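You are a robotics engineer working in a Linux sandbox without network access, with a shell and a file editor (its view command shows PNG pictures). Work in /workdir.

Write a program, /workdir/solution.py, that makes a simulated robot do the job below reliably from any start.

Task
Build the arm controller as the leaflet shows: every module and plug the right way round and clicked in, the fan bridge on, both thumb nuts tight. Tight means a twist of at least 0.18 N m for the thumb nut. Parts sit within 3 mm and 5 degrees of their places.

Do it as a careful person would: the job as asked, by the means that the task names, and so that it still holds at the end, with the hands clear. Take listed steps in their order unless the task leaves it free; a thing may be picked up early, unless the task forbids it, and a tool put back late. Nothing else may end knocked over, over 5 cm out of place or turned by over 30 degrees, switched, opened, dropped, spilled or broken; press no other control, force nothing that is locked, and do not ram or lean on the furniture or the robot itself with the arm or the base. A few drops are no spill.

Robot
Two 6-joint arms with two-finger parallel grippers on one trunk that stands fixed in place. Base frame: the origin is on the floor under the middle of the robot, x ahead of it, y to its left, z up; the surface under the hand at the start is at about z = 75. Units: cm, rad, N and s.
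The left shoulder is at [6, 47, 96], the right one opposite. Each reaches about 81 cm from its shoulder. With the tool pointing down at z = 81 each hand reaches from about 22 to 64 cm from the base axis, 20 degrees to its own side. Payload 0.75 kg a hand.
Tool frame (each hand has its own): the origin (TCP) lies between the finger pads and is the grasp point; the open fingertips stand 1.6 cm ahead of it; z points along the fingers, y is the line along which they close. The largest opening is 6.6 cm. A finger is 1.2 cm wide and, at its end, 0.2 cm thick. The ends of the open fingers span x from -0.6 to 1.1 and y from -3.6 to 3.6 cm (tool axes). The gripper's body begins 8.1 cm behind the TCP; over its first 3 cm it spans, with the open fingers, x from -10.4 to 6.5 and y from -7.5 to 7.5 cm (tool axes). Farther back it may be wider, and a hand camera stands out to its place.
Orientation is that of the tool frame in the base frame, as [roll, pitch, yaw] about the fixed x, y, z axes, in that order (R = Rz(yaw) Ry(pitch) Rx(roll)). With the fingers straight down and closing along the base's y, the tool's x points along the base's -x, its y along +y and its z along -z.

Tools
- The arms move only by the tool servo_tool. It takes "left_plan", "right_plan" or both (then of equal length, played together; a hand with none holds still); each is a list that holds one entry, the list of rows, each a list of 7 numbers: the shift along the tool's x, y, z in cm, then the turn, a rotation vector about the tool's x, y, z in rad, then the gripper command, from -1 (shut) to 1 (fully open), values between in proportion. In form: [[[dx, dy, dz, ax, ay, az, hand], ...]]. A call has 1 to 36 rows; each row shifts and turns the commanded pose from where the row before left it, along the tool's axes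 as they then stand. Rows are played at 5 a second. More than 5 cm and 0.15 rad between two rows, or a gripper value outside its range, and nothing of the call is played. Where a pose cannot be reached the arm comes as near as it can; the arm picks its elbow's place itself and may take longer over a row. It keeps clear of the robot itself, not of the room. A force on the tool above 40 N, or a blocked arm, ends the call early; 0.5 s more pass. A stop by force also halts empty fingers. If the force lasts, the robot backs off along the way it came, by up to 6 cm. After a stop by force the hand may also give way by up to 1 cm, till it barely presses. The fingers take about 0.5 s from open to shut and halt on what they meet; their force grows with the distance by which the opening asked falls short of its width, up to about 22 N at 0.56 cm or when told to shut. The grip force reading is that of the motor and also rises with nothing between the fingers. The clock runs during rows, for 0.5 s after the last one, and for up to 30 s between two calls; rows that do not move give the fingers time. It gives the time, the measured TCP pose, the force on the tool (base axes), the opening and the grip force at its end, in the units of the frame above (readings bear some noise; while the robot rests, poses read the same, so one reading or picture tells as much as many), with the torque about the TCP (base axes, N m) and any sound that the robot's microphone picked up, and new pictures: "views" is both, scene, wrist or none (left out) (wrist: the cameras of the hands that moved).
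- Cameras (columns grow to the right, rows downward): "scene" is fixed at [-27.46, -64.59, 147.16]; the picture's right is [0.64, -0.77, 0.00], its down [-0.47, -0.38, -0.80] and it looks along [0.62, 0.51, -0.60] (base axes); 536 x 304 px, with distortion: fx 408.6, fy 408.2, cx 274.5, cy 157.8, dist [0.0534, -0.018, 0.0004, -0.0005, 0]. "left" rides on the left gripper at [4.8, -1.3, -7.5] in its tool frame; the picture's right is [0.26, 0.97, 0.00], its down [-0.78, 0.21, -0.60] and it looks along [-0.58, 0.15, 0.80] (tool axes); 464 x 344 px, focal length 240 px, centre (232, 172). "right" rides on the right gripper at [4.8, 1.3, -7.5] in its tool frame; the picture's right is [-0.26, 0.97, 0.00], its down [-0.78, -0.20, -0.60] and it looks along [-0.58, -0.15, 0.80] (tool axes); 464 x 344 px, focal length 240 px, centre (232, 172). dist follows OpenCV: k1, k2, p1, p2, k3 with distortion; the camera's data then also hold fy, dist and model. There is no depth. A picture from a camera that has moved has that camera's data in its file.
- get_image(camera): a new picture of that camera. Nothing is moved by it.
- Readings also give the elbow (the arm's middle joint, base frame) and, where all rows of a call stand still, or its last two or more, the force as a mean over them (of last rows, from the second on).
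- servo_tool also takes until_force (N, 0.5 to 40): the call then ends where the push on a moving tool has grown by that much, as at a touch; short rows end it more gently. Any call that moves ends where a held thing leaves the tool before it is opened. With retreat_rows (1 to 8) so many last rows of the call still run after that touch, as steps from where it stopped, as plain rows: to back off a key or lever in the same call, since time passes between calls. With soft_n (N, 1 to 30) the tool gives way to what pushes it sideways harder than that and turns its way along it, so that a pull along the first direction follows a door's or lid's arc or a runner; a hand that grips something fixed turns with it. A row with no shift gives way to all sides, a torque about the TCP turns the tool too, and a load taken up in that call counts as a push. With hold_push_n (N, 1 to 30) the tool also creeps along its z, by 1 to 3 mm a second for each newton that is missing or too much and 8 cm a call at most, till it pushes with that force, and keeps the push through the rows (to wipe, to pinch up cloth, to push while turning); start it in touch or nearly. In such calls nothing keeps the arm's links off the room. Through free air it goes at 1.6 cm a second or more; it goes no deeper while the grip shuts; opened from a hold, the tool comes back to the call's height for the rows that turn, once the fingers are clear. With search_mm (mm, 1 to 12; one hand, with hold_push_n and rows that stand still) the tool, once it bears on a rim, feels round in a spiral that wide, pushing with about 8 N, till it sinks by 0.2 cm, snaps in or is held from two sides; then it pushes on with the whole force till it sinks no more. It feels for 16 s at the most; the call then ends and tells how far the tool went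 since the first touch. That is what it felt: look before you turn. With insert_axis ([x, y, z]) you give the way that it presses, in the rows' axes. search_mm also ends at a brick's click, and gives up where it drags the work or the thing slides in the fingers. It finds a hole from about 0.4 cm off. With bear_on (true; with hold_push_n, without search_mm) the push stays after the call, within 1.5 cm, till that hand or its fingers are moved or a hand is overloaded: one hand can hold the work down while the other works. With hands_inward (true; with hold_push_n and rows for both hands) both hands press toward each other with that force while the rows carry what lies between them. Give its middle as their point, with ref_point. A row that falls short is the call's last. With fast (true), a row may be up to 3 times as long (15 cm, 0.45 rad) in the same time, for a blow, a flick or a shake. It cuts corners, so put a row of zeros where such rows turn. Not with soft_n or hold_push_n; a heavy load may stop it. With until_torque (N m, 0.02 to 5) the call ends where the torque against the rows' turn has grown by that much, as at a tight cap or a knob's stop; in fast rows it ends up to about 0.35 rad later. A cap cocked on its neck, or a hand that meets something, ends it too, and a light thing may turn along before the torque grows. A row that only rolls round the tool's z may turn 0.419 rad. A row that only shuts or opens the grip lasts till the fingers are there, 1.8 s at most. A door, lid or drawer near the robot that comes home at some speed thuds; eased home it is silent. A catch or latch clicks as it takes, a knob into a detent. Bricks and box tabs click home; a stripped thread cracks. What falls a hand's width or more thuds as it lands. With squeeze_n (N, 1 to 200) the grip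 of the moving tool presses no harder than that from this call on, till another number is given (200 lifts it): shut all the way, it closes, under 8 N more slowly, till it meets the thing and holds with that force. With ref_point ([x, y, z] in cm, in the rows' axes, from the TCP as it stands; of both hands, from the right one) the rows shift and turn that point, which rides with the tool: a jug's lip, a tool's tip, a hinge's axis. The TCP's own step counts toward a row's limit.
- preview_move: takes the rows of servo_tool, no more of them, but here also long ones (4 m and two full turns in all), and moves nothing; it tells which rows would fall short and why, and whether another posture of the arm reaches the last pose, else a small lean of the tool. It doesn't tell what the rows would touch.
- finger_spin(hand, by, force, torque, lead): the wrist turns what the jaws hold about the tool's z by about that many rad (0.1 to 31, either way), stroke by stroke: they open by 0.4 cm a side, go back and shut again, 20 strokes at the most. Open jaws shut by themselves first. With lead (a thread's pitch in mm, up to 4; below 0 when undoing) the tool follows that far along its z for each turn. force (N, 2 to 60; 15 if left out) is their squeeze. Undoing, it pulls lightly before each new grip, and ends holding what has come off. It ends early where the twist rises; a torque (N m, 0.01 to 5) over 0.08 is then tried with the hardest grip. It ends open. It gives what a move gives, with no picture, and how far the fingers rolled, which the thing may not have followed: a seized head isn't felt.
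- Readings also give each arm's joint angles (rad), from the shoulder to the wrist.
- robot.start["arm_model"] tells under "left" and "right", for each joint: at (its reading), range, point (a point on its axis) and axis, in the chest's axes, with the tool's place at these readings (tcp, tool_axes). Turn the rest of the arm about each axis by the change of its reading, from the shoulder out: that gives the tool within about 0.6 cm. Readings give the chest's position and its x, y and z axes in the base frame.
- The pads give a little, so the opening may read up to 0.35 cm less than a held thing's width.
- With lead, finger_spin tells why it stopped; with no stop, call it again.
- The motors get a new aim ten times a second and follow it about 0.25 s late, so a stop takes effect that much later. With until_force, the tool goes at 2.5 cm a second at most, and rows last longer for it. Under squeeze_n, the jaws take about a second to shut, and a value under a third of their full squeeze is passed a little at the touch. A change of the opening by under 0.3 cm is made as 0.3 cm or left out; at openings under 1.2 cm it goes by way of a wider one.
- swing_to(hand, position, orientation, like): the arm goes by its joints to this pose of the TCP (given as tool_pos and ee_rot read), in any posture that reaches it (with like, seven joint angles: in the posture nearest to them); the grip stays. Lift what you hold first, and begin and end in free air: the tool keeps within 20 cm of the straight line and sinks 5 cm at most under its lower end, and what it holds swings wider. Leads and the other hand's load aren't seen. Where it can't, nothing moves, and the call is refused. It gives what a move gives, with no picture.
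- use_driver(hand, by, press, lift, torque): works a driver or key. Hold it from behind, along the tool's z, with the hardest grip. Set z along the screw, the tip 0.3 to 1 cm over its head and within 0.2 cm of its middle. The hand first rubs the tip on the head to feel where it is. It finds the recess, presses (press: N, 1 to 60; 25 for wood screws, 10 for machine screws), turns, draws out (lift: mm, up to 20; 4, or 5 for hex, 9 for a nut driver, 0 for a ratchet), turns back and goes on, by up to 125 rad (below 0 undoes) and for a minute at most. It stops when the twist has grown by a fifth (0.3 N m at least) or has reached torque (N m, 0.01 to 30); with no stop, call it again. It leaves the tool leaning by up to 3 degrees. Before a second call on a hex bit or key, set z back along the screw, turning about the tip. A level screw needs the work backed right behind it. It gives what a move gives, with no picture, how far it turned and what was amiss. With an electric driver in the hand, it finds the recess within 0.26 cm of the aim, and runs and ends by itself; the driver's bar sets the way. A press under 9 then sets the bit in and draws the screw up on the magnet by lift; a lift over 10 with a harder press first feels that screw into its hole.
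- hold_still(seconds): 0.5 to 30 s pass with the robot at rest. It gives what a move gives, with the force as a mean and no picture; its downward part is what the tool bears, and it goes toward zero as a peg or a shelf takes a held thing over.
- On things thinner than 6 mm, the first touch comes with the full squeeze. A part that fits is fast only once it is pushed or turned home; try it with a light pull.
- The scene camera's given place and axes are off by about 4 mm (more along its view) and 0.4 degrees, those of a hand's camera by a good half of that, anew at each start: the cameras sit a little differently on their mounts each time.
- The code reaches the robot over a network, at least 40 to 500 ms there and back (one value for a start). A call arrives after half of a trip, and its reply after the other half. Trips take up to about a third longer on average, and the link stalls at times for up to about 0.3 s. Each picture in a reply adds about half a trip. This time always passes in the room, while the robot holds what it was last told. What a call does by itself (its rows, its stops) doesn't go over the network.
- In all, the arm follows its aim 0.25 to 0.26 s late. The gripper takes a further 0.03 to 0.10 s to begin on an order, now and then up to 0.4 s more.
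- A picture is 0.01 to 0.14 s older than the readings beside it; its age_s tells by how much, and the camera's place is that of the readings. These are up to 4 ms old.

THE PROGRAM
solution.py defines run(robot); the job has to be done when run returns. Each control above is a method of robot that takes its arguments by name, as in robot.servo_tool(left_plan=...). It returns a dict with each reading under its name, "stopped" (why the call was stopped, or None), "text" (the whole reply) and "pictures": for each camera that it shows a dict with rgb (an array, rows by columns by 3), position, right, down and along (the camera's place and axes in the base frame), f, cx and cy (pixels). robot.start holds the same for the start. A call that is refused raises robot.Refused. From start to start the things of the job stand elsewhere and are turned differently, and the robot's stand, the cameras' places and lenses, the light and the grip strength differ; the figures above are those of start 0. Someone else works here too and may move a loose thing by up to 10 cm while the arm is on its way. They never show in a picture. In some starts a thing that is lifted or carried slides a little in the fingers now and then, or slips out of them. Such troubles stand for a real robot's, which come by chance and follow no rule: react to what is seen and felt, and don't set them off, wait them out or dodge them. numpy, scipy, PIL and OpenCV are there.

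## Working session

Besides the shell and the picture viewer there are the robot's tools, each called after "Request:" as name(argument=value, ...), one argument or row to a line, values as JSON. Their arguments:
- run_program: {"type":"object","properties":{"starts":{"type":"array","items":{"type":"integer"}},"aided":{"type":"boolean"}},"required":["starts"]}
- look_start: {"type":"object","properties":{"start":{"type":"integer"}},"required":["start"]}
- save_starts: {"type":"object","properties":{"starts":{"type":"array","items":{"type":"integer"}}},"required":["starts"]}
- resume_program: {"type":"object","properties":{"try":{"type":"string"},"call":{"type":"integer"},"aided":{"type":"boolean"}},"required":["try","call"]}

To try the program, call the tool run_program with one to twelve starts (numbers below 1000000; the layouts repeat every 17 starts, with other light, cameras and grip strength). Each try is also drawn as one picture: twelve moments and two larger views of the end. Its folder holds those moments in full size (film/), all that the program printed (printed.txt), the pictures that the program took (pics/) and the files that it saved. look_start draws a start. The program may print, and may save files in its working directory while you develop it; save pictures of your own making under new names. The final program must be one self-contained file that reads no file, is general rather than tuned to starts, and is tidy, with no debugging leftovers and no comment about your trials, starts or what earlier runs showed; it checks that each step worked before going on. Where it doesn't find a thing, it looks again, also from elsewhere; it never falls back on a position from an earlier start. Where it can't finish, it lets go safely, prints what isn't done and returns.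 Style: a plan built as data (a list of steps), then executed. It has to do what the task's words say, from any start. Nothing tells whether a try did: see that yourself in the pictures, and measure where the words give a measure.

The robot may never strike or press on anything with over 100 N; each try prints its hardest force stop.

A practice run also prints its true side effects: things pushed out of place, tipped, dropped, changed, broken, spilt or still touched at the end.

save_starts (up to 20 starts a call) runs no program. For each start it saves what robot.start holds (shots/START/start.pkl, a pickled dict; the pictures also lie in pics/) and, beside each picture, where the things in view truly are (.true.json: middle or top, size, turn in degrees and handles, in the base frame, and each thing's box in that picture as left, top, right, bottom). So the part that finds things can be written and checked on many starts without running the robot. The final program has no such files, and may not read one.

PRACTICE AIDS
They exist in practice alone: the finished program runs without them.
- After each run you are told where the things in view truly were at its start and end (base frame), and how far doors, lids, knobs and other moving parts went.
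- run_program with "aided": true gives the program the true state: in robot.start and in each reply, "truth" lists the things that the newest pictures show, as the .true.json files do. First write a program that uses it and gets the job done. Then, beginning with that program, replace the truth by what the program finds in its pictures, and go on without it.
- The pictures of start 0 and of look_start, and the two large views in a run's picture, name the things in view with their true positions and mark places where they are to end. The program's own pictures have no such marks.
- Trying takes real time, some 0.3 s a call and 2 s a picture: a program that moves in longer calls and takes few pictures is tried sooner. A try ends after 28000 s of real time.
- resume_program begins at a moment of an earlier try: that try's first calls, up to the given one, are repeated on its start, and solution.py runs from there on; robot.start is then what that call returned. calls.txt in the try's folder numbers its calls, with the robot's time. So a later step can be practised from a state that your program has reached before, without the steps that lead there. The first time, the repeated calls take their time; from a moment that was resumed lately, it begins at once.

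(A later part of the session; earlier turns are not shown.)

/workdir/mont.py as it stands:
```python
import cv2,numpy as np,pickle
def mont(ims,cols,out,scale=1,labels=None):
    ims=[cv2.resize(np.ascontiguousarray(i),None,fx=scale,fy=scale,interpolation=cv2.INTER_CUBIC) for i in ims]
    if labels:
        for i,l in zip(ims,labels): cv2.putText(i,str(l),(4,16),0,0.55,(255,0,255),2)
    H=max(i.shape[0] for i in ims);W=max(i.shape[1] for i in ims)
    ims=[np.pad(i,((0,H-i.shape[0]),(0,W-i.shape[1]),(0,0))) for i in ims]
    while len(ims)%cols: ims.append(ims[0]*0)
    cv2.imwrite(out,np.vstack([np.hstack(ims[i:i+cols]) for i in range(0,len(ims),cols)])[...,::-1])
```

```bash
cd /workdir; head -12 runs/004_start105/printed.txt; python3 - <<'E'
from mont import *
log=pickle.load(open('runs/004_start105/log.pkl','rb'))
for n,h,r,p,R in log:
    e=np.array(r[h+'_tool_pos'])-p
    if n.startswith('leaf') or np.abs(e).max()>1.3 and h=='left': print(n,np.round(p,1),np.round(e,1),r[h+'_joint angles'],r['stopped'],[l for l in r['text'].split('\n') if not l.startswith(('left_','right_','chest','time'))])
d={n:r['pictures'][h]['rgb'] for n,h,r,p,R in log}
mont([d['leaf%d'%i][::-1,::-1][60:344,60:400] for i in range(8)],3,'v/a.png',1.7,list(range(8)))
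E
```

```text
left cmd [39.65 19.79 88.  ] err [2.56 3.65 0.11] [ 5.03  6.48 95.84] F [-1.3, 0.3, -0.9] None 61.0
left cmd [39.65 19.79 85.  ] err [2.67 3.53 0.56] [ 4.21  6.08 95.94] F [-0.6, 0.3, 1.5] None 62.3
left cmd [39.65 19.79 88.  ] err [ 2.31  3.68 -1.01] [ 6.13  6.67 95.55] F [0.1, -0.5, -2.3] None 63.5
left cmd [33.15 25.5  88.  ] err [ 8.87 -2.09 -0.81] [ 10.47   3.22 155.33] F [0.4, 0.6, -1.1] None 64.5
left cmd [33.15 25.5  81.5 ] err [ 8.57 -2.57  0.62] [  8.01   3.5  155.26] F [1.2, -1.0, 1.5] None 66.4
left cmd [33.15 25.5  88.  ] err [ 8.76 -2.33 -0.88] [ 10.69   2.73 155.02] F [0.3, -0.7, -3.8] None 68.0
left cmd [34.93 25.5  88.  ] err [ 5.69 -1.54 -0.08] [ 10.     3.16 154.73] F [3.1, -1.7, -1.7] None 69.6
left cmd [34.93 25.5  82.  ] err [ 5.32 -1.89  0.72] [  8.08   3.68 154.73] F [-0.2, -0.2, 2.1] None 71.2
left cmd [34.93 25.5  88.  ] err [ 5.41 -1.48 -0.62] [ 10.19   2.88 154.57] F [-0.6, -0.2, -3.4] None 72.5
left cmd [27.41 25.5  88.  ] err [19.28 -4.63 -0.74] [  1.97   4.96 155.01] F [3.1, -2.6, -0.8] None 75.3
left cmd [27.41 25.5  83.  ] err [19.42 -4.81  0.1 ] [  0.88   5.34 155.75] F [1.8, -0.6, 1.7] None 76.9
left cmd [27.41 25.5  88.  ] err [19.02 -4.44 -1.79] [  3.44   4.38 155.28] F [2.1, -1.2, -2.7] None 78.2
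leaf0 [ 42.4 -39.6  98.3] [-0.4 -0.  -0. ] [0.251, -0.161, 0.0, 2.063, -0.117, 0.873, 0.312] None ["right joints allow a turn about the tool's z of: [2.618, -3.316]"]
leaf1 [ 40.8 -49.5  98.3] [ 0.   0.2 -0.5] [-0.089, -0.215, 0.0, 2.133, 0.056, 0.852, -0.115] None ["right joints allow a turn about the tool's z of: [3.142, -2.793]"]
leaf2 [ 39.2 -59.3  98.3] [-0.3  0.2 -0.5] [-0.456, -0.187, 0.0, 2.107, 0.23, 0.901, -0.565] None ["right joints allow a turn about the tool's z of: [3.491, -2.443]"]
leaf3 [ 37.1 -48.9  91.2] [-0.   0.  -0.1] [-0.091, -0.227, 0.0, 2.395, 0.084, 0.604, -0.147] None ["right joints allow a turn about the tool's z of: [3.142, -2.793]"]
leaf4 [ 38.6 -39.   91.2] [-0.3  0.1 -0.1] [0.305, -0.154, 0.0, 2.321, -0.178, 0.614, 0.433] None ["right joints allow a turn about the tool's z of: [2.618, -3.491]"]
leaf5 [ 40.1 -30.1  91.2] [-0.1 -0.1 -0. ] [0.56, 0.003, 0.0, 2.138, -0.304, 0.693, 0.766] None ["right joints allow a turn about the tool's z of: [2.269, -3.84]"]
leaf6 [ 36.2 -33.6  85.1] [0.2 0.3 0.4] [0.534, 0.007, 0.0, 2.391, -0.445, 0.438, 0.909] None ["right joints allow a turn about the tool's z of: [2.094, -4.014]"]
leaf7 [ 33.1 -53.3  85.1] [-0.   0.4 -0.2] [-0.309, -0.148, 0.0, 2.601, 0.382, 0.353, -0.646] None ["right joints allow a turn about the tool's z of: [3.665, -2.443]"]
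proc_60_0 [39.6 19.8 85. ] [2.7 3.5 0.6] [0.541, 0.466, 0.0, 1.618, 0.087, 1.14, -3.06] None ["left joints allow a turn about the tool's z of: [0.0, -6.109]"]
yellow_0_0 [33.2 25.5 81.5] [ 8.6 -2.6  0.6] [0.559, 0.518, 0.0, 1.662, 0.087, 1.044, -3.06] None ["left joints allow a turn about the tool's z of: [0.0, -6.109]"]
yellow_0_-25 [34.9 25.5 82. ] [ 5.3 -1.9  0.7] [0.595, 0.278, 0.0, 2.105, 0.023, 0.407, -2.988] None ["left joints allow a turn about the tool's z of: [0.0, -5.934]"]
yellow_0_35 [27.4 25.5 83. ] [19.4 -4.8  0.1] [0.525, 1.162, 0.0, 0.51, 0.129, 2.066, -3.033] None ["left joints allow a turn about the tool's z of: [0.0, -6.109]"]
yellow_-70_0 [34.3 27.5 82. ] [11.  -6.3  3. ] [0.534, 1.042, 0.0, 0.693, 0.122, 2.023, -3.06] None ['left hand out of reach, approached as far as the arm can: row 1 (row 1: joint 6 at its end (1 is at the shoulder); short by 1.1 cm and 0.017 rad)', "left joints allow a turn about the tool's z of: [0.0, -6.109]"]
yellow_-70_35 [32.4 32.6 83. ] [ 14.3 -12.3   0.5] [0.536, 1.143, 0.0, 0.531, 0.126, 2.053, -3.053] None ["left joints allow a turn about the tool's z of: [0.0, -6.109]"]
yellow_-130_10 [38.1 29.2 82. ] [ 6.9 -8.5  2.2] [0.548, 1.038, 0.0, 0.719, 0.119, 1.99, -3.06] None ['left hand out of reach, approached as far as the arm can: row 2 (row 2: joint 6 at its end (1 is at the shoulder); short by 3.1 cm and 0.017 rad)', "left joints allow a turn about the tool's z of: [0.0, -6.109]"]
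yellow_60_0 [33.1 22.3 85. ] [12.2 -1.8  0.8] [0.548, 1.047, 0.0, 0.649, 0.122, 2.051, -3.06] None ['left hand out of reach, approached as far as the arm can: row 1 (row 1: joint 6 at its end (1 is at the shoulder); short by 1.1 cm and 0.017 rad)', "left joints allow a turn about the tool's z of: [0.0, -6.109]"]
white_0_0 [26.4 18.5 82. ] [19.4  1.6  4.5] [0.548, 1.094, 0.0, 0.534, 0.127, 2.119, -3.061] None ['left hand out of reach, approached as far as the arm can: row 1 (row 1: joint 6 at its end (1 is at the shoulder); short by 2.1 cm and 0.0 rad)', "left joints allow a turn about the tool's z of: [0.0, -6.109]"]
white_-70_35 [25.9 25.6 83. ] [20.3 -6.6  0.7] [0.562, 1.168, 0.0, 0.468, 0.131, 2.084, -3.061] None ["left joints allow a turn about the tool's z of: [0.0, -6.109]"]
red_0_0 [31.3 18.5 85. ] [6.3 2.6 0.8] [0.649, 0.323, 0.0, 1.845, 0.096, 0.934, -1.819] None ["left joints allow a turn about the tool's z of: [1.222, -4.887]"]
red_-70_35 [32.4 25.6 83. ] [  8.9 -10.6   1.3] [0.667, 1.016, 0.0, 0.749, 0.178, 1.936, -2.972] None ["left joints allow a turn about the tool's z of: [0.0, -5.934]"]
bridge_0_0 [39.5  5.  85. ] [-17.   20.7   0.9] [0.864, -0.073, 0.0, 2.396, 0.094, 0.756, -1.606] None ["left joints allow a turn about the tool's z of: [1.396, -4.538]"]
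bridge_0_-25 [42.8  5.  86. ] [-22.8  18.5   1. ] [1.29, 0.019, 0.0, 2.295, -0.429, 0.986, -0.838] None ["left joints allow a turn about the tool's z of: [2.094, -3.84]"]
bridge_0_25 [33.7  5.  86. ] [-6.9 24.6  0.4] [0.358, 0.075, 0.0, 2.3, 0.555, 1.033, -2.419] None ["left joints allow a turn about the tool's z of: [0.524, -5.411]"]
bridge_-60_0 [41.3  8.2 85. ] [-18.1  13.8   1.2] [0.929, 0.019, 0.0, 2.274, 0.082, 0.784, -2.58] None ["left joints allow a turn about the tool's z of: [0.349, -5.585]"]
bridge_-60_25 [36.8 16.1 86. ] [-4.9  3.3  1.2] [0.698, 0.449, 0.0, 1.646, 0.23, 1.41, -2.852] None ["left joints allow a turn about the tool's z of: [0.175, -5.76]"]
board_0_0 [31.3  5.  86. ] [-2.9 26.3  0.3] [0.552, -0.056, 0.0, 2.361, 0.11, 0.799, -1.93] None ["left joints allow a turn about the tool's z of: [1.047, -4.887]"]
board_0_-25 [33.9  5.  87. ] [-7.3 24.6  0.4] [0.977, -0.073, 0.0, 2.389, -0.49, 0.88, -1.089] None ["left joints allow a turn about the tool's z of: [1.92, -4.014]"]
board_0_-25 [33.9  5.  92. ] [-7.5 25.3 -0.2] [0.969, -0.19, 0.0, 2.33, -0.433, 1.052, -1.204] None ["left joints allow a turn about the tool's z of: [1.745, -4.189]"]
board_0_25 [23.2  5.  86. ] [11.3 31.7 -0.4] [0.087, 0.251, 0.0, 2.073, 0.438, 1.173, -2.578] None ["left joints allow a turn about the tool's z of: [0.349, -5.585]"]
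board_-60_0 [32.   6.2 86. ] [-3.3 23.6  0.3] [0.595, -0.026, 0.0, 2.323, 0.106, 0.803, -2.929] None ["left joints allow a turn about the tool's z of: [0.0, -5.934]"]
board_-70_30 [28.8 15.8 86. ] [ 6.1 10.5  0.5] [0.562, 0.386, 0.0, 1.759, 0.112, 1.333, -3.058] None ["left joints allow a turn about the tool's z of: [0.0, -6.109]"]
board_-120_0 [33.6  6.5 87. ] [ 0.6 19.9 -0. ] [0.574, 0.358, 0.0, 1.784, 0.101, 1.333, -3.058] None ["left joints allow a turn about the tool's z of: [0.0, -6.109]"]
board_45_0 [31.7  4.  86. ] [-0.1 24.1  1.5] [0.572, 0.257, 0.0, 1.922, 0.103, 1.285, -0.188] None ["left joints allow a turn about the tool's z of: [2.793, -3.142]"]
```

View /workdir/v/a.png

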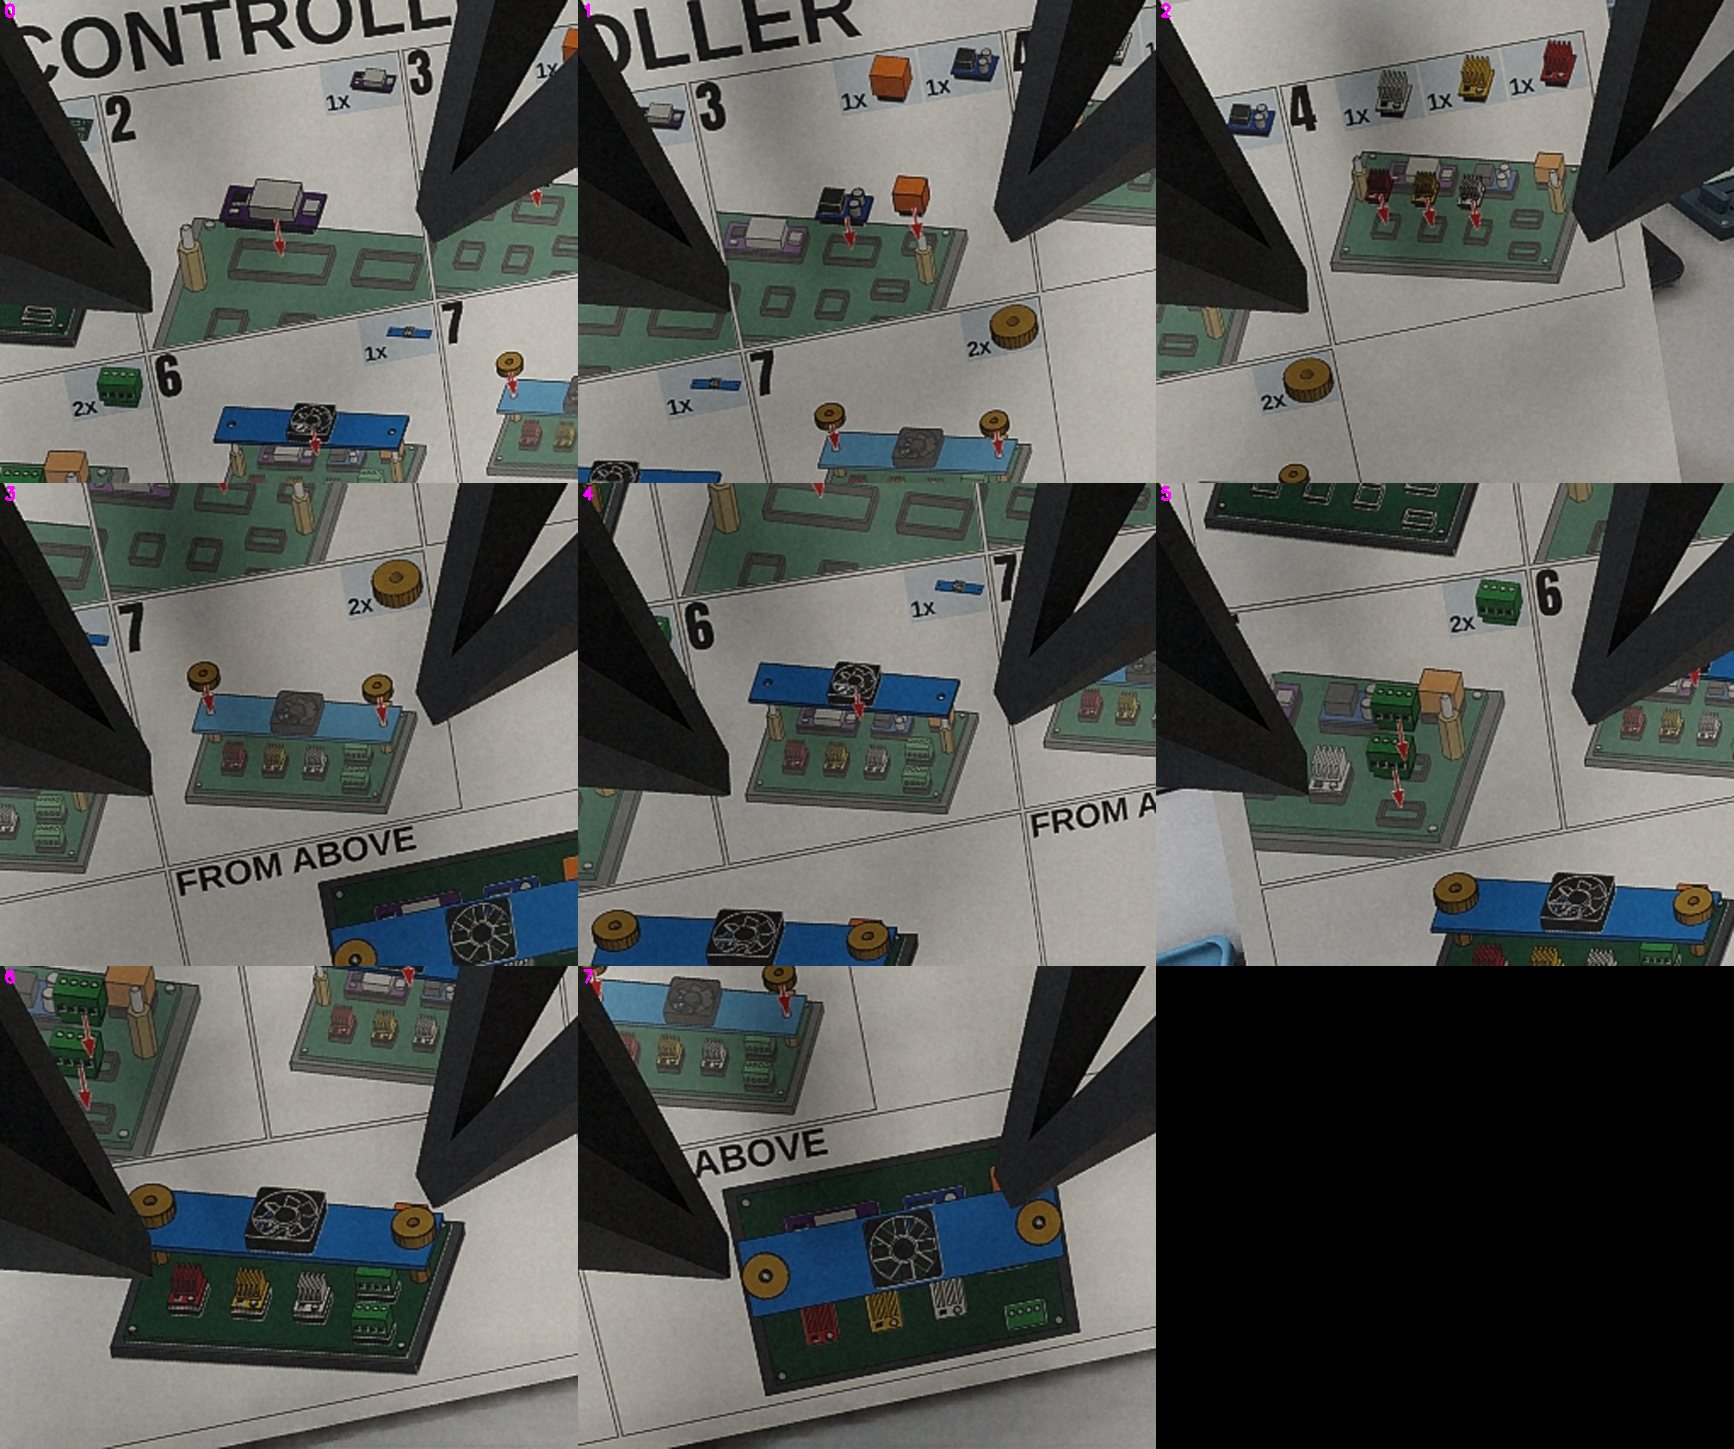

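```bash
cd /workdir; cat > kin0.py <<'E'
import numpy as np
from scipy.spatial.transform import Rotation as Rot
DOWN=np.array([[-1,0,0],[0,1,0],[0,0,-1.]])
def Rz(a): c,s=np.cos(a),np.sin(a); return np.array([[c,-s,0],[s,c,0],[0,0,1]])
def Ry(a): c,s=np.cos(a),np.sin(a); return np.array([[c,0,s],[0,1,0],[-s,0,c]])
def Rx(a): c,s=np.cos(a),np.sin(a); return np.array([[1,0,0],[0,c,-s],[0,s,c]])
def pose(r,h): return np.array(r[h+'_tool_pos'],float), Rot.from_euler('xyz',r[h+'_ee_rot']).as_matrix()
def ori(yaw=0,pitch=0,roll=0):
    return Rot.from_euler('xyz',[roll,-pitch,yaw],degrees=True).as_matrix()@DOWN
L1,L2,L3,B=np.hypot(30,6),30.0,19.97,np.arctan2(6,30)
def base(h): return np.array([6,47. if h=='left' else -47.,96])
def fk(h,q):
    A=Rz(q[0]); R=A@Ry(q[1]+q[2])@Rz(q[3])@Ry(q[4])@Rz(q[5])
    w=base(h)+A@np.array([L1*np.sin(q[1]+B)+L2*np.sin(q[1]+q[2]),0,L1*np.cos(q[1]+B)+L2*np.cos(q[1]+q[2])])
    return w+L3*R[:,2],R
def ik(h,p,R):
    w=p-L3*R[:,2]-base(h); q0=np.arctan2(w[1],w[0]); r=np.hypot(w[0],w[1]); d=np.hypot(r,w[2])
    if d>L1+L2: return None
    e=np.arccos((d*d-L1*L1-L2*L2)/(2*L1*L2))
    a=np.arctan2(r,w[2])-np.arctan2(L2*np.sin(e),L1+L2*np.cos(e))
    q1=a-B; q2=e+B
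    M=(Rz(q0)@Ry(q1+q2)).T@R
    return np.array([q0,q1,q2,np.arctan2(M[1,2],M[0,2]),np.arccos(M[2,2]),np.arctan2(M[2,1],-M[2,0])])
def wrap(a): return (a+np.pi)%(2*np.pi)-np.pi
def split(h,p,R):
    z=R[:,2]; ax=np.cross([0,0,-1.],z); s=np.linalg.norm(ax); t=ax/max(s,1e-12)*np.arctan2(s,-z[2])
    Y=Rot.from_rotvec(t).as_matrix().T@R@DOWN.T; yaw=np.arctan2(Y[1,0],Y[0,0])
    w=p-L3*z-base(h); az=np.arctan2(w[1],w[0])
    return t,az+wrap(yaw-az)
class Arm:
    def __init__(s,robot,h):
        s.r=robot; s.h=h; s.p,s.R=pose(robot.start,h); s.g=1.0; s.last=robot.start; s.log=[]
    def go(s,p,R,g=None,views='none',step=3.0,still=2,**kw):
        if g is not None: s.g=g
        p=np.array(p,float)
        t0,y0=split(s.h,s.p,s.R); t1,y1=split(s.h,p,R)
        n=int(max(1,np.ceil(np.linalg.norm(p-s.p)/step),np.ceil((np.linalg.norm(t1-t0)+abs(y1-y0))/0.13)))
        rows=[]; Rc=s.R
        for i in range(1,n+1):
            k=i/n; Rn=Rot.from_rotvec(t0+k*(t1-t0)).as_matrix()@Rz(y0+k*(y1-y0))@DOWN
            rows.append([*map(float,Rc.T@(p-s.p)/n),*map(float,Rot.from_matrix(Rc.T@Rn).as_rotvec()),s.g]); Rc=Rn
        rows+=[[0,0,0,0,0,0,s.g]]*still
        while len(rows)>36:
            s.r.servo_tool(**{s.h+'_plan':[rows[:30]]},**kw); rows=rows[30:]
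        r=s.r.servo_tool(**{s.h+'_plan':[rows]},views=views,**kw)
        s.p,s.R=p,R; s.last=r
        q,Q=pose(r,s.h); s.log.append((p,R,{k:v for k,v in r.items() if k!='pictures'}))
        x=extra(r)
        if r['stopped'] or np.linalg.norm(q-p)>2 or x: print(s.h,'cmd',np.round(p,2),'err',np.round(q-p,2),r['stopped'],x)
        return r
def extra(r): return [l for l in r['text'].split('\n') if not l.startswith(('left_','right_','chest','time')) and 'joints allow' not in l]
E
python3 - <<'E'
from kin0 import *
import pickle
log=pickle.load(open('runs/004_start105/log.pkl','rb'))
for n,h,r,p,R in log[:14:2]:
    print(h,np.round(ik(h,*pose(r,h)),3),r[h+'_joint angles'])
E
cat > solution.py <<'E'
import sys,pickle; sys.path.insert(0,'/workdir')
from kin0 import *
def run(robot):
    L,Rr=Arm(robot,'left'),Arm(robot,'right')
    log=[]
    def shot(a,p,R,name,**kw):
        r=a.go(p,R,views='wrist',**kw); log.append((name,a.h,r,np.array(p),R)); return r
    Rr.go([26,-22,105],ori())
    def orbit(a,name,c,views):
        for yaw,pitch,ang,tz in views:
            R=ori(yaw,pitch); camoff=R@np.array([4.8,-1.3 if a.h=='left' else 1.3,-7.5])
            h=tz+camoff[2]-76.5
            dirn=np.array([np.cos(np.radians(yaw)),np.sin(np.radians(yaw)),0])
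            side=R[:,1]*(-1.3 if a.h=='left' else 1.3)
            cam=np.array([c[0],c[1],76.5+h])-dirn*h*np.tan(np.radians(ang))+side
            p=cam-camoff
            q=ik(a.h,p,R)
            if q is None or q[2]<0.4 or abs(q[5])>2.9 or q[4]>2.15: print('skip',name,yaw,pitch); continue
            if a.p[2]<87: a.go([a.p[0],a.p[1],88],a.R,still=0)
            a.go([p[0],p[1],max(88,p[2])],R,still=0)
            shot(a,p,R,'%s_%d_%d'%(name,yaw,pitch))
    std=[(0,0,28,81.5),(0,-25,5,82),(0,35,58,83),(-70,0,28,82),(-70,35,58,83),(-130,10,42,82)]
    orbit(L,'yellow',(35,25.5),std+[(-170,20,52,82)])
    orbit(L,'white',(28.5,18.5),[(-70,35,58,83),(0,0,28,82)])
    orbit(L,'red',(35,18.5),[(0,0,28,85),(-70,35,58,83)])
    orbit(L,'bridge',(43.2,5),[(-60,0,28,85),(-60,25,55,86),(0,0,28,85),(0,-25,5,86),(0,25,50,86)])
    orbit(L,'board',(32.7,5),[(0,0,20,86),(0,-25,0,87),(0,-20,0,92),(0,25,50,86),(-60,0,20,86),(-70,30,55,86),(-120,0,20,87),(45,0,20,86)])
    L.go([33,5,95],ori());L.go([36,16,90],ori())
    rng=np.random.default_rng(0)
    L.log=[]
    for c in ([36,16,90],[44,6,90]):
        for i in range(40):
            s=[1,0.3,0.1,0.05][i//10]
            L.go(np.array(c)+rng.normal(size=3)*s,ori(*rng.normal(size=3)*s*2),still=[2,0,4][i%3])
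    pickle.dump(L.log,open('fric.pkl','wb'))
    L.go([30,30,100],ori())
    Rr.go([30,-12,95],ori())
    std=[(0,0,28,81.5),(0,-25,5,82),(0,35,58,83),(70,0,28,82),(70,35,58,83)]
    orbit(Rr,'plug',(28,-8.5),std+[(130,10,42,82),(170,20,52,82),(-60,0,28,85)])
    orbit(Rr,'nut',(35.2,-8.5),[(0,0,28,82),(0,35,58,83),(40,40,68,83)])
    orbit(Rr,'reg',(42.5,-9),[(0,0,28,81.5),(0,-25,5,82),(0,35,58,83),(60,0,28,82),(45,35,58,83),(-50,0,28,85)])
    orbit(Rr,'relay',(42.5,-15),[(0,0,28,81.5),(0,35,58,83),(-30,20,50,84)])
    Rr.go([35,-10,95],ori())
    orbit(Rr,'boardR',(32.7,2),[(0,0,20,86),(0,-25,0,87),(60,0,20,86),(70,30,55,86)])
    Rr.go([35,-10,95],ori())
    for g in (1,0.5,0,-0.5,-1):
        shot(Rr,[35,-10,95],ori(),'gripR%.1f'%g,g=g,still=4)
        shot(L,[35,25,95],ori(),'gripL%.1f'%g,g=g,still=4)
    pickle.dump(log,open('log.pkl','wb'))
E
```

```text
right [ 0.251 -0.162  2.064 -0.116  0.872  0.312] [0.251, -0.161, 0.0, 2.063, -0.117, 0.873, 0.312]
right [-0.455 -0.188  2.107  0.23   0.9   -0.564] [-0.456, -0.187, 0.0, 2.107, 0.23, 0.901, -0.565]
right [ 0.306 -0.155  2.322 -0.177  0.615  0.435] [0.305, -0.154, 0.0, 2.321, -0.178, 0.614, 0.433]
right [ 0.534  0.005  2.392 -0.446  0.437  0.91 ] [0.534, 0.007, 0.0, 2.391, -0.445, 0.438, 0.909]
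left [-6.24e-01  4.37e-01  1.81e+00 -1.00e-03  8.90e-01 -6.25e-01] [0.625, 0.438, 0.0, 1.808, 0.002, 0.892, 0.625]
left [-0.972  0.207  2.321  1.184  0.548 -2.003] [0.972, 0.208, 0.0, 2.318, -1.18, 0.548, 1.998]
left [-0.212  0.215  2.301 -1.15   0.573  1.998] [0.211, 0.216, 0.0, 2.299, 1.147, 0.572, -1.995]
```

Request:
run_program(
  starts=[105],
)

```text
start 105: the program ran to its end; ended at 403 s after 229 calls; force stops 0; side effects: none; picture: runs/005_start105/film.png
truly, at the start (base frame, cm): fan bridge middle [43.2, 5.0, 76.2], turned -90.0 degrees; processor module middle [41.5, 23.0, 76.3], turned -90.0 degrees; regulator module middle [42.5, -9.0, 76.4], turned -90.0 degrees; relay middle [42.5, -16.0, 76.6], turned -90.0 degrees; driver module middle [35.0, 18.5, 76.5], turned -90.0 degrees; driver module middle [35.0, 25.5, 76.5], turned -90.0 degrees; driver module middle [28.5, 18.5, 76.5], turned -90.0 degrees; terminal plug middle [28.0, -8.5, 76.5], turned -90.0 degrees; terminal plug middle [28.0, -15.5, 76.5], turned -90.0 degrees; thumb nut middle [35.2, -8.5, 76.1], turned -90.0 degrees; thumb nut middle [35.2, -15.5, 76.1], turned -90.0 degrees; controller board middle [32.7, 5.0, 78.4], turned -90.0 degrees; antistatic work tray middle [35.5, 5.0, 75.5], turned -90.0 degrees; motor power cord middle [56.3, 24.2, 75.8]; barrel power plug middle [57.0, 4.7, 76.1], turned -124.0 degrees; controller leaflet middle [43.9, -44.9, 88.3], turned -99.0 degrees
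truly, at the end (base frame, cm): fan bridge middle [43.2, 5.0, 76.2], turned -90.0 degrees; processor module middle [41.5, 23.0, 76.3], turned -90.0 degrees; regulator module middle [42.5, -9.0, 76.4], turned -90.0 degrees; relay middle [42.5, -16.0, 76.6], turned -90.0 degrees; driver module middle [35.0, 18.5, 76.5], turned -90.0 degrees; driver module middle [35.0, 25.5, 76.5], turned -90.0 degrees; driver module middle [28.5, 18.5, 76.5], turned -90.0 degrees; terminal plug middle [28.0, -8.5, 76.5], turned -90.0 degrees; terminal plug middle [28.0, -15.5, 76.5], turned -90.0 degrees; thumb nut middle [35.2, -8.5, 76.1], turned -90.0 degrees; thumb nut middle [35.2, -15.5, 76.1], turned -90.0 degrees; controller board middle [32.7, 5.0, 78.4], turned -90.0 degrees; antistatic work tray middle [35.5, 5.0, 75.5], turned -90.0 degrees; motor power cord middle [56.3, 24.2, 75.8]; barrel power plug middle [57.0, 4.7, 76.1], turned -124.0 degrees; taped wire joint middle [59.1, -0.4, 75.5], turned -104.0 degrees
truly, parts that move: bench power switch turns from -10 (shut) to 10 (open) degrees: 10 at the start, 10 to 10 on the way, 10 at the end
skip bridge 0 -25
skip boardR 0 -25
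```

```bash
cd /workdir; python3 - <<'E'
from kin0 import *
import pickle
np.set_printoptions(linewidth=200,suppress=True,precision=1)
log=pickle.load(open('runs/005_start105/fric.pkl','rb'))
pq=None
for i,(p,R,r) in enumerate(log):
    qc=ik('left',p,R); qm=ik('left',*pose(r,'left')); j=np.array(r['left_joint angles'])[[0,1,3,4,5,6]]*[-1,1,1,-1,1,-1]
    if pq is not None and (i<40): print(i,[2,0,4][i%40%3],'dcmd',np.round((qc-pq)*1000),'dq',np.round((qm-pm)*1000),'err',np.round((qm-qc)*1000),'ik-j',np.round((qm-j)*1000), r['left_ft_force'])
    pq,pm=qc,qm
E
```

```text
1 0 dcmd [ 41.  17.  22.  -9. -43.  92.] dq [ 38.   3.   7.  -3. -37.  81.] err [ -3.  -5. -15.   8.   8. -11.] ik-j [ 1. -2.  2.  1.  0. -1.] [1.3, 0.0, 0.9]
2 4 dcmd [-76. -49.  98. -10. -61. -90.] dq [-74. -22. 101. -12. -61. -76.] err [ -1.  22. -12.   6.   8.   2.] ik-j [-0. -1.  1.  1.  0. -2.] [3.3, -3.6, -0.8]
3 2 dcmd [ 61.  24. -80.  15.  75. -19.] dq [ 62.  -0. -63.   6.  62. -18.] err [-0. -2.  5. -3. -4.  3.] ik-j [-1. -2.  2.  1. -1. -2.] [-3.1, 3.6, 0.0]
4 0 dcmd [ -9.  34. -32.   4. -10.  69.] dq [ -7.  30. -28.   4.  -6.  61.] err [ 1. -7.  9. -3. -0. -5.] ik-j [ 0. -1.  2.  0. -0. -1.] [-3.2, 3.3, -0.2]
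5 4 dcmd [ -46.  -49.   56.   21.  -20. -106.] dq [-46. -23.  42.  25. -18. -99.] err [ 1. 18. -5.  1.  2.  2.] ik-j [-1. -2.  2.  0. -1. -2.] [3.4, -4.2, -0.2]
6 2 dcmd [ 14.  33. -84. -14. 116. -12.] dq [ 11.   7. -71. -11. 107. -14.] err [-2. -8.  9.  5. -7. -0.] ik-j [ 0. -3.  3.  1. -2. -0.] [-3.0, 3.1, -0.1]
7 0 dcmd [ 10.  -5.  27.  90. -76.  35.] dq [  8.   1.  10.  79. -63.  37.] err [-3. -2. -9. -7.  7.  2.] ik-j [-1. -2.  2.  0. -1. -0.] [0.7, -0.8, 1.4]
8 4 dcmd [ 47.  -1.  -4. -73.   6. 108.] dq [ 46.   0.   5. -61.  -6. 106.] err [-3. -0. -0.  5. -5.  0.] ik-j [-1. -1.  2.  0. -1. -1.] [1.8, -1.2, 0.4]
9 2 dcmd [-37. -50.  76. -69. -29. -76.] dq [-36. -36.  80. -67. -30. -74.] err [-3. 13.  4.  6. -6.  2.] ik-j [-0. -3.  3.  1. -2. -4.] [3.9, -4.5, -0.1]
10 0 dcmd [-14.  30. -50.  51.   4.  -5.] dq [-10.   5. -43.  42.   8.  -8.] err [  2. -11.  12.  -3.  -2.  -0.] ik-j [ 0. -2.  2.  0. -1. -2.] [-3.5, 3.1, -0.3]
11 4 dcmd [20.  6.  2.  5.  0. 36.] dq [15.  7. -1.  8. -1. 29.] err [ -3. -11.   9.   1.  -3.  -7.] ik-j [-1. -1.  1.  2. -2.  1.] [-2.4, 1.2, 0.1]
12 2 dcmd [-11.   9. -27.  -4.  25. -18.] dq [ -7.   8. -19.  -0.  18.  -6.] err [  1. -12.  16.   4. -10.   5.] ik-j [-1. -3.  3.  2. -3. -2.] [-2.5, 3.4, -0.2]
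13 0 dcmd [ 14. -27.  60. -14. -50.  13.] dq [  8.   1.  41. -12. -37.   2.] err [-4. 16. -3.  6.  2. -5.] ik-j [-0. -1.  0.  1. -0. -2.] [4.7, -3.1, -1.4]
14 4 dcmd [-21.  13. -25.  19.  35. -49.] dq [-17.  -1.  -9.  13.  25. -39.] err [ 0.  1. 13.  1. -8.  5.] ik-j [ 0. -2.  2.  0. -1. -0.] [-1.4, 0.9, -0.7]
15 2 dcmd [  8.  -3.  16.   4. -25.  28.] dq [  7.  -1.   0.   1. -13.  21.] err [-1.  4. -3. -2.  5. -1.] ik-j [-0. -3.  2. -1. -2.  0.] [0.6, -1.6, 0.2]
16 0 dcmd [ -9.  19. -20.   2.  -1.  -3.] dq [-5.  6. -7.  2. -5. -1.] err [ 3. -9. 10. -2.  1.  1.] ik-j [ 0. -2.  2.  0. -2. -1.] [-3.3, 2.8, -0.2]
17 4 dcmd [  1.  -4. -18. -13.  28.   6.] dq [ -2.   0. -21.  -8.  23.   0.] err [-0. -4.  7.  3. -3. -5.] ik-j [ 0. -3.  4.  1. -2. -2.] [-2.6, 2.7, -0.6]
18 2 dcmd [ -4. -21.  49.   2. -36. -20.] dq [ -3.   0.  36.   1. -32. -12.] err [ 1. 17. -7.  2.  1.  3.] ik-j [ 2. -1.  3.  0. -2. -0.] [3.1, -3.0, -1.2]
19 0 dcmd [  3.  18. -51.  15.  33.  -9.] dq [ -1.  -1. -39.  14.  31. -10.] err [-3. -2.  5.  1. -2.  2.] ik-j [ 0. -2.  4.  1. -2. -1.] [-1.6, 2.6, 0.7]
20 4 dcmd [ 11.  -7.  26. -18. -23.  31.] dq [ 12.   2.  10. -11. -16.  24.] err [ -2.   6. -11.   8.   6.  -4.] ik-j [-1. -0.  2.  1. -0. -2.] [1.6, -1.5, 1.3]
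21 2 dcmd [-5.  0.  2.  0.  3. -6.] dq [-1. -1.  9. -0. -6. -1.] err [ 2.  5. -3.  8. -3.  2.] ik-j [-2. -1.  2.  1. -0. -3.] [1.9, -2.1, -0.1]
22 0 dcmd [  1.  -2.   0.   9.  -3. -10.] dq [  0.  -0.  -0.   5.   4. -10.] err [ 1.  7. -4.  4.  4.  2.] ik-j [ 0. -1.  2.  1. -0. -2.] [-0.5, 1.0, -0.6]
23 4 dcmd [-3. -6.  8. -5. -1.  2.] dq [-0.  0.  5. -2. -3.  1.] err [ 4. 12. -7.  6.  2.  1.] ik-j [ 0. -1.  1.  1.  1. -1.] [2.3, -2.4, -0.7]
24 2 dcmd [  3.  15. -15.  -1.   5.   5.] dq [-1. -0. -2. -2.  1. -0.] err [ 0. -3.  7.  6. -2. -4.] ik-j [-1. -1.  2.  2.  1. -1.] [-2.1, 3.1, -0.1]
25 0 dcmd [  2.  -9.  10.  -5. -10.   5.] dq [ 0. -0.  0. -2. -1.  1.] err [-1.  6. -3.  9.  6. -8.] ik-j [-0. -2.  2.  0.  0.  0.] [0.7, 0.4, -0.4]
26 4 dcmd [-1.  3. -4.  5.  2.  3.] dq [-1. -0.  0. -1. -1.  6.] err [-1.  2.  1.  4.  3. -5.] ik-j [-1. -2.  2.  1. -1. -2.] [0.0, 0.8, 0.0]
27 2 dcmd [ 0. -7. -0. -4.  5. -6.] dq [-0.  0. -1. -2.  2.  0.] err [-1.  9.  0.  6. -0.  2.] ik-j [-2. -2.  2.  1. -1. -2.] [-0.9, 2.1, -1.7]
28 0 dcmd [ 2.  5. -5.  7.  3. -1.] dq [ 0. -0. -0.  2.  0. -1.] err [-4.  4.  5.  2. -3.  2.] ik-j [-2. -2.  2.  2. -2. -3.] [-0.8, 1.3, -1.7]
29 4 dcmd [ 1.  7. -1. -9.  0.  1.] dq [ 1.  0. -1. -2. -2. -2.] err [-3. -3.  5.  9. -4. -2.] ik-j [-1. -2.  1.  1. -2. -3.] [0.3, -1.1, 0.1]
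30 2 dcmd [-4. -5.  1.  6.  1. -3.] dq [-0.  0. -0. -0.  0. -0.] err [ 1.  2.  4.  3. -5.  1.] ik-j [-1. -2.  2.  1. -2. -1.] [-0.2, -0.3, -1.1]
31 0 dcmd [ 4. -3.  5. -4. -3.  6.] dq [ 0.  0. -0. -0.  0.  0.] err [-3.  5. -2.  7. -1. -5.] ik-j [-1. -2.  2.  1. -1. -0.] [0.3, -0.6, 0.2]
32 4 dcmd [-1.  4. -5.  2.  1. -5.] dq [-0.  0. -0. -0.  0. -1.] err [-2.  2.  2.  5. -2. -1.] ik-j [-1. -2.  2.  1. -1. -2.] [0.2, 1.7, -1.2]
33 2 dcmd [-1. -1.  2.  1.  1.  2.] dq [ 0. -0. -0. -1.  4. -0.] err [-1.  2. -0.  3.  1. -4.] ik-j [-1. -2.  1. -0. -1. -2.] [-0.5, 2.1, -1.1]
34 0 dcmd [-1.  2. -4.  2.  2. -1.] dq [-0. -1.  1. -0.  0. -0.] err [-0. -0.  4.  1. -1. -3.] ik-j [-1. -3.  2.  2. -1. -3.] [-1.3, 1.5, -1.5]
35 4 dcmd [ 2. -4.  8. -1. -5. -1.] dq [ 0.  0. -1. -0.  1.  0.] err [-2.  4. -4.  1.  5. -2.] ik-j [-1. -2.  3.  2. -1. -3.] [-1.4, 1.8, -0.4]
36 2 dcmd [-1.  1. -1. -3. -3. -4.] dq [ 1.  0. -1. -4. -2.  3.] err [ 0.  3. -4.  1.  7.  5.] ik-j [ 0. -2.  2.  0. -2.  0.] [1.1, -1.2, -0.3]
37 0 dcmd [-1. -2.  2.  4.  1.  0.] dq [-1. -0. -0.  3. -5. -2.] err [ 1.  5. -6.  0.  1.  2.] ik-j [-1. -2.  2.  1. -1. -2.] [2.2, -3.0, 0.7]
38 4 dcmd [-2.  3. -5.  3.  3.  2.] dq [-1.  1. -1.  5.  2. -4.] err [ 2.  2. -2.  2. -1. -3.] ik-j [-1.  0.  1.  1.  1. -1.] [-0.7, 0.3, -0.6]
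39 2 dcmd [  3.   1.   0. -10.   1.   6.] dq [  0.  -0.   1. -11.   2.   8.] err [-1.  1. -1.  1.  0. -1.] ik-j [-1. -0.  2. -0. -1. -3.] [-1.4, 1.1, -1.9]
```

```bash
cd /workdir; cat > data.py <<'E'
import pickle,numpy as np
def load():
    d={}
    for n,h,r,p,R in pickle.load(open('runs/004_start105/log.pkl','rb')):
        if n.startswith('proc') and n!='proc_60_0': d[n]=(h,r)
    for n,h,r,p,R in pickle.load(open('runs/005_start105/log.pkl','rb')): d[n]=(h,r)
    return d
def proj(pic,P):
    v=np.asarray(P,float)-pic['position']; z=v@pic['along']
    return np.stack([pic['cx']+pic['f']*(v@pic['right'])/z,pic['cy']+pic['f']*(v@pic['down'])/z],-1)
E
python3 - <<'E'
from data import *; from mont import *
d=load()
def crop(n,c,w=60):
    h,r=d[n]; pic=r['pictures'][h]; u,v=proj(pic,c).astype(int)
    im=np.pad(pic['rgb'],((200,200),(200,200),(0,0)))[v+200-w:v+200+w,u+200-w:u+200+w][::-1,::-1]
    return (255*(im/255.)**0.7).astype(np.uint8)
ims=[];lab=[]
for k,c in (('proc',(41.5,23,76.3)),('yellow',(35,25.5,76.5))):
    for n in [n for n in d if n.startswith(k)][:6]: ims.append(crop(n,c,65 if k=='proc' else 50)); lab.append(n)
ims=[cv2.resize(i,(390,390),interpolation=cv2.INTER_CUBIC) for i in ims]
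mont(ims,4,'v/a.png',1,lab)
ims=[];lab=[]
for k,c,idx in (('plug',(28,-8.5,76.5),[1,2,4,5,6]),('nut',(35.2,-8.5,76.1),[1,2]),('reg',(42.5,-9,76.4),[1,2,4]),('relay',(42.5,-16,76.6),[1,2])):
    for i in idx:
        n=[n for n in d if n.startswith(k)][i]; ims.append(crop(n,c,50)); lab.append(n)
ims=[cv2.resize(i,(390,390),interpolation=cv2.INTER_CUBIC) for i in ims]
mont(ims,4,'v/b.png',1,lab)
E
```

```text
(no output)
```

View /workdir/v/a.png

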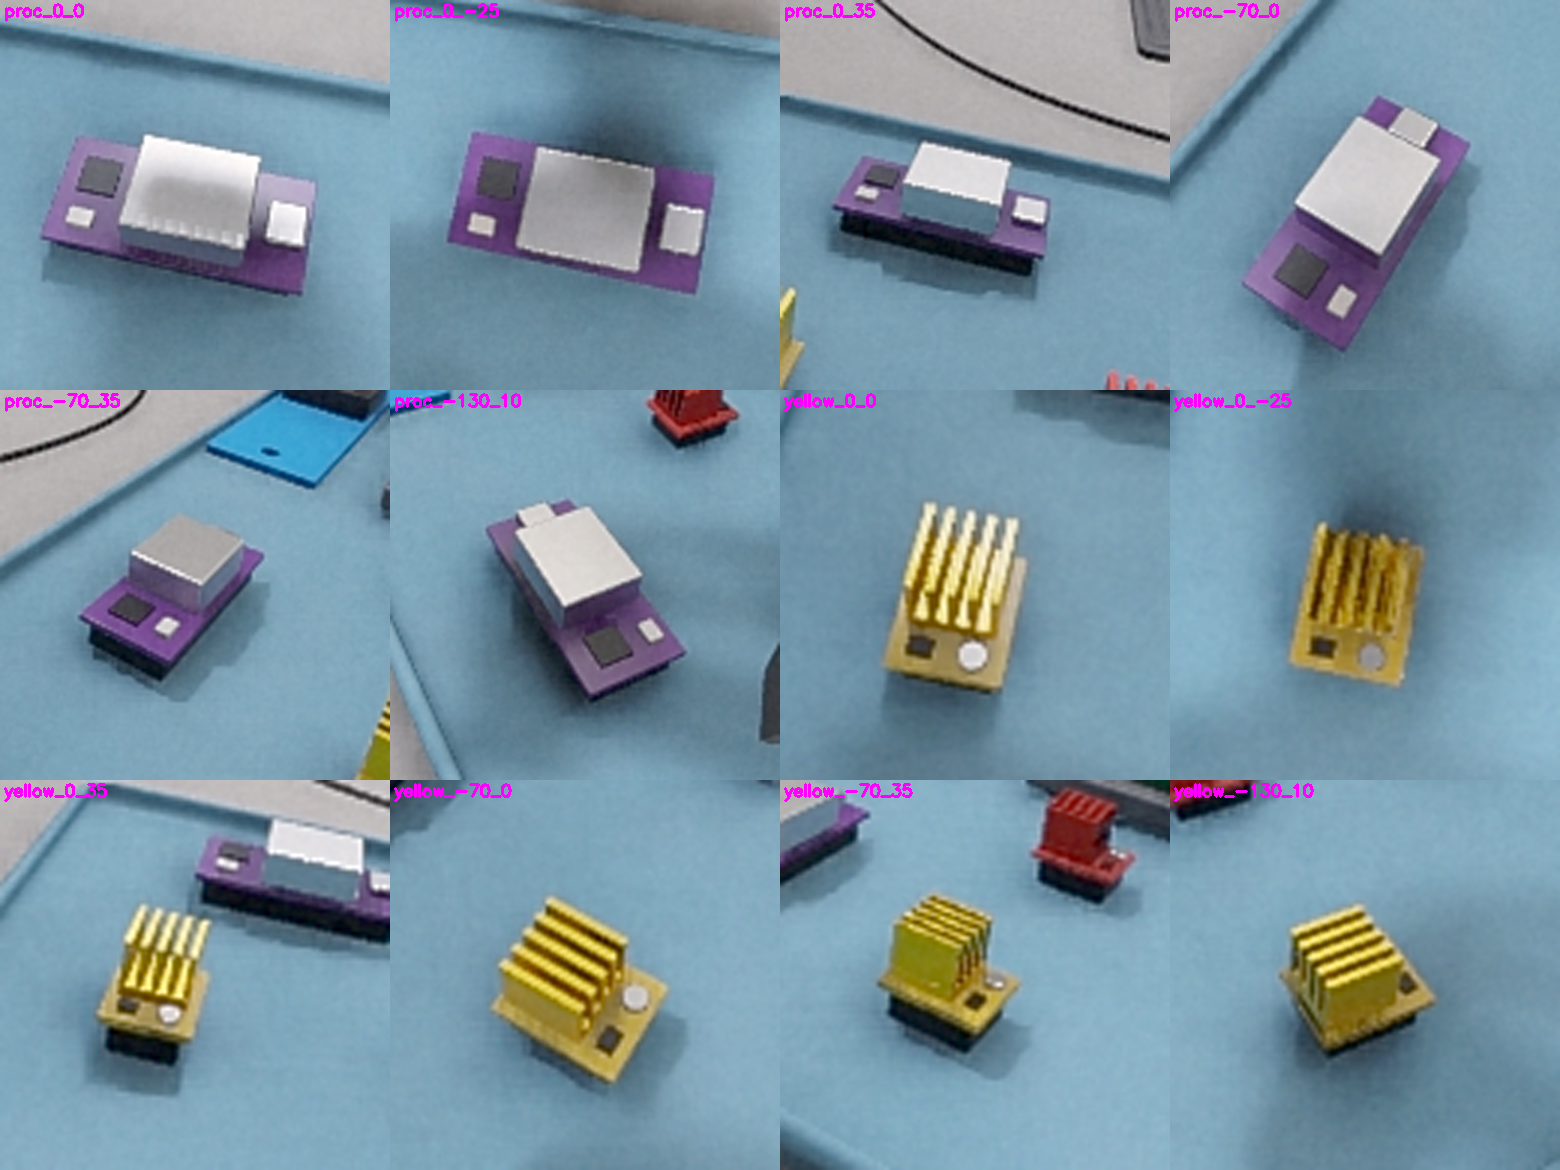

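View /workdir/v/b.png

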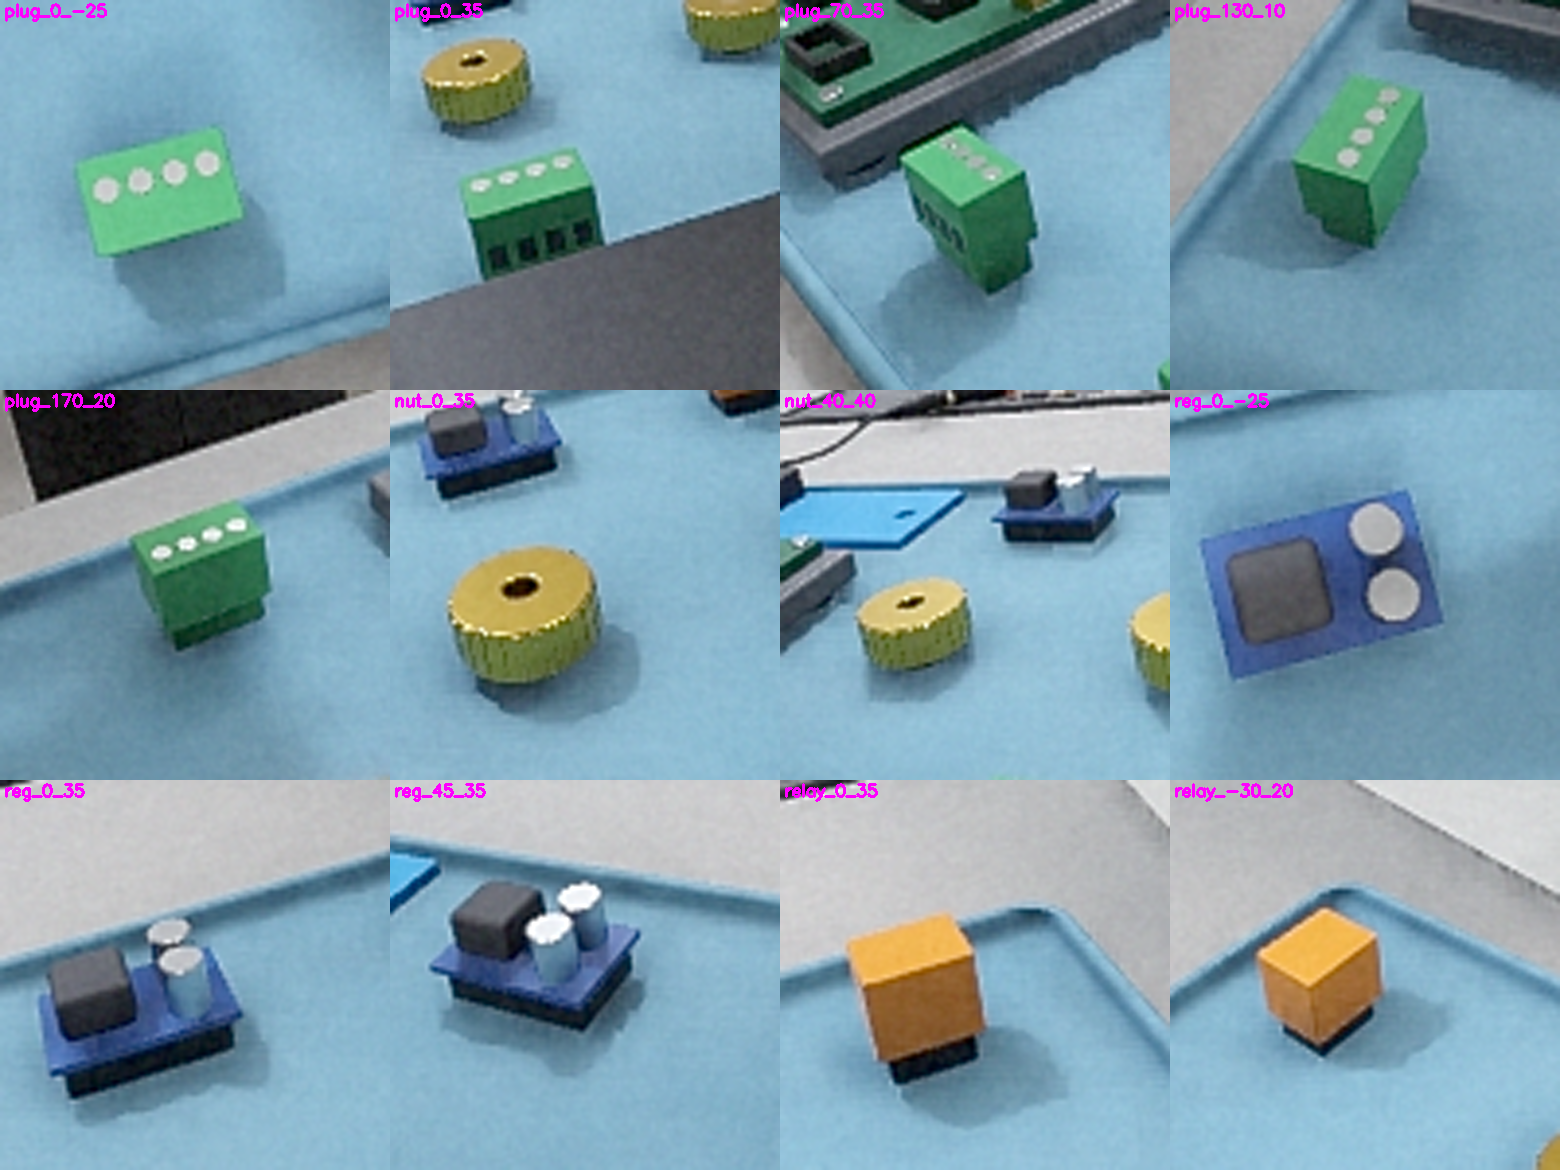

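```bash
cd /workdir; python3 - <<'E'
from data import *; from mont import *
d=load()
k=['gripL1.0','gripL0.0','gripL-1.0','board_0_-25','board_-70_30','bridge_-60_25']
for n in d:
    if n.startswith('grip'): print(n,d[n][1][d[n][0]+'_width'],d[n][1][d[n][0]+'_grasp_force'],end='; ')
mont([(255*(d[n][1]['pictures'][d[n][0]]['rgb']/255.)**0.55).astype(np.uint8) for n in k],3,'v/a.png',1.3,k)
E
```

```text
gripR1.0 6.6 0.0; gripL1.0 6.6 0.0; gripR0.5 5.01 0.0; gripL0.5 5.01 0.1; gripR0.0 3.3 0.0; gripL0.0 3.3 0.0; gripR-0.5 1.7 0.0; gripL-0.5 1.6 0.0; gripR-1.0 0.0 22.9; gripL-1.0 0.0 23.5; 
```

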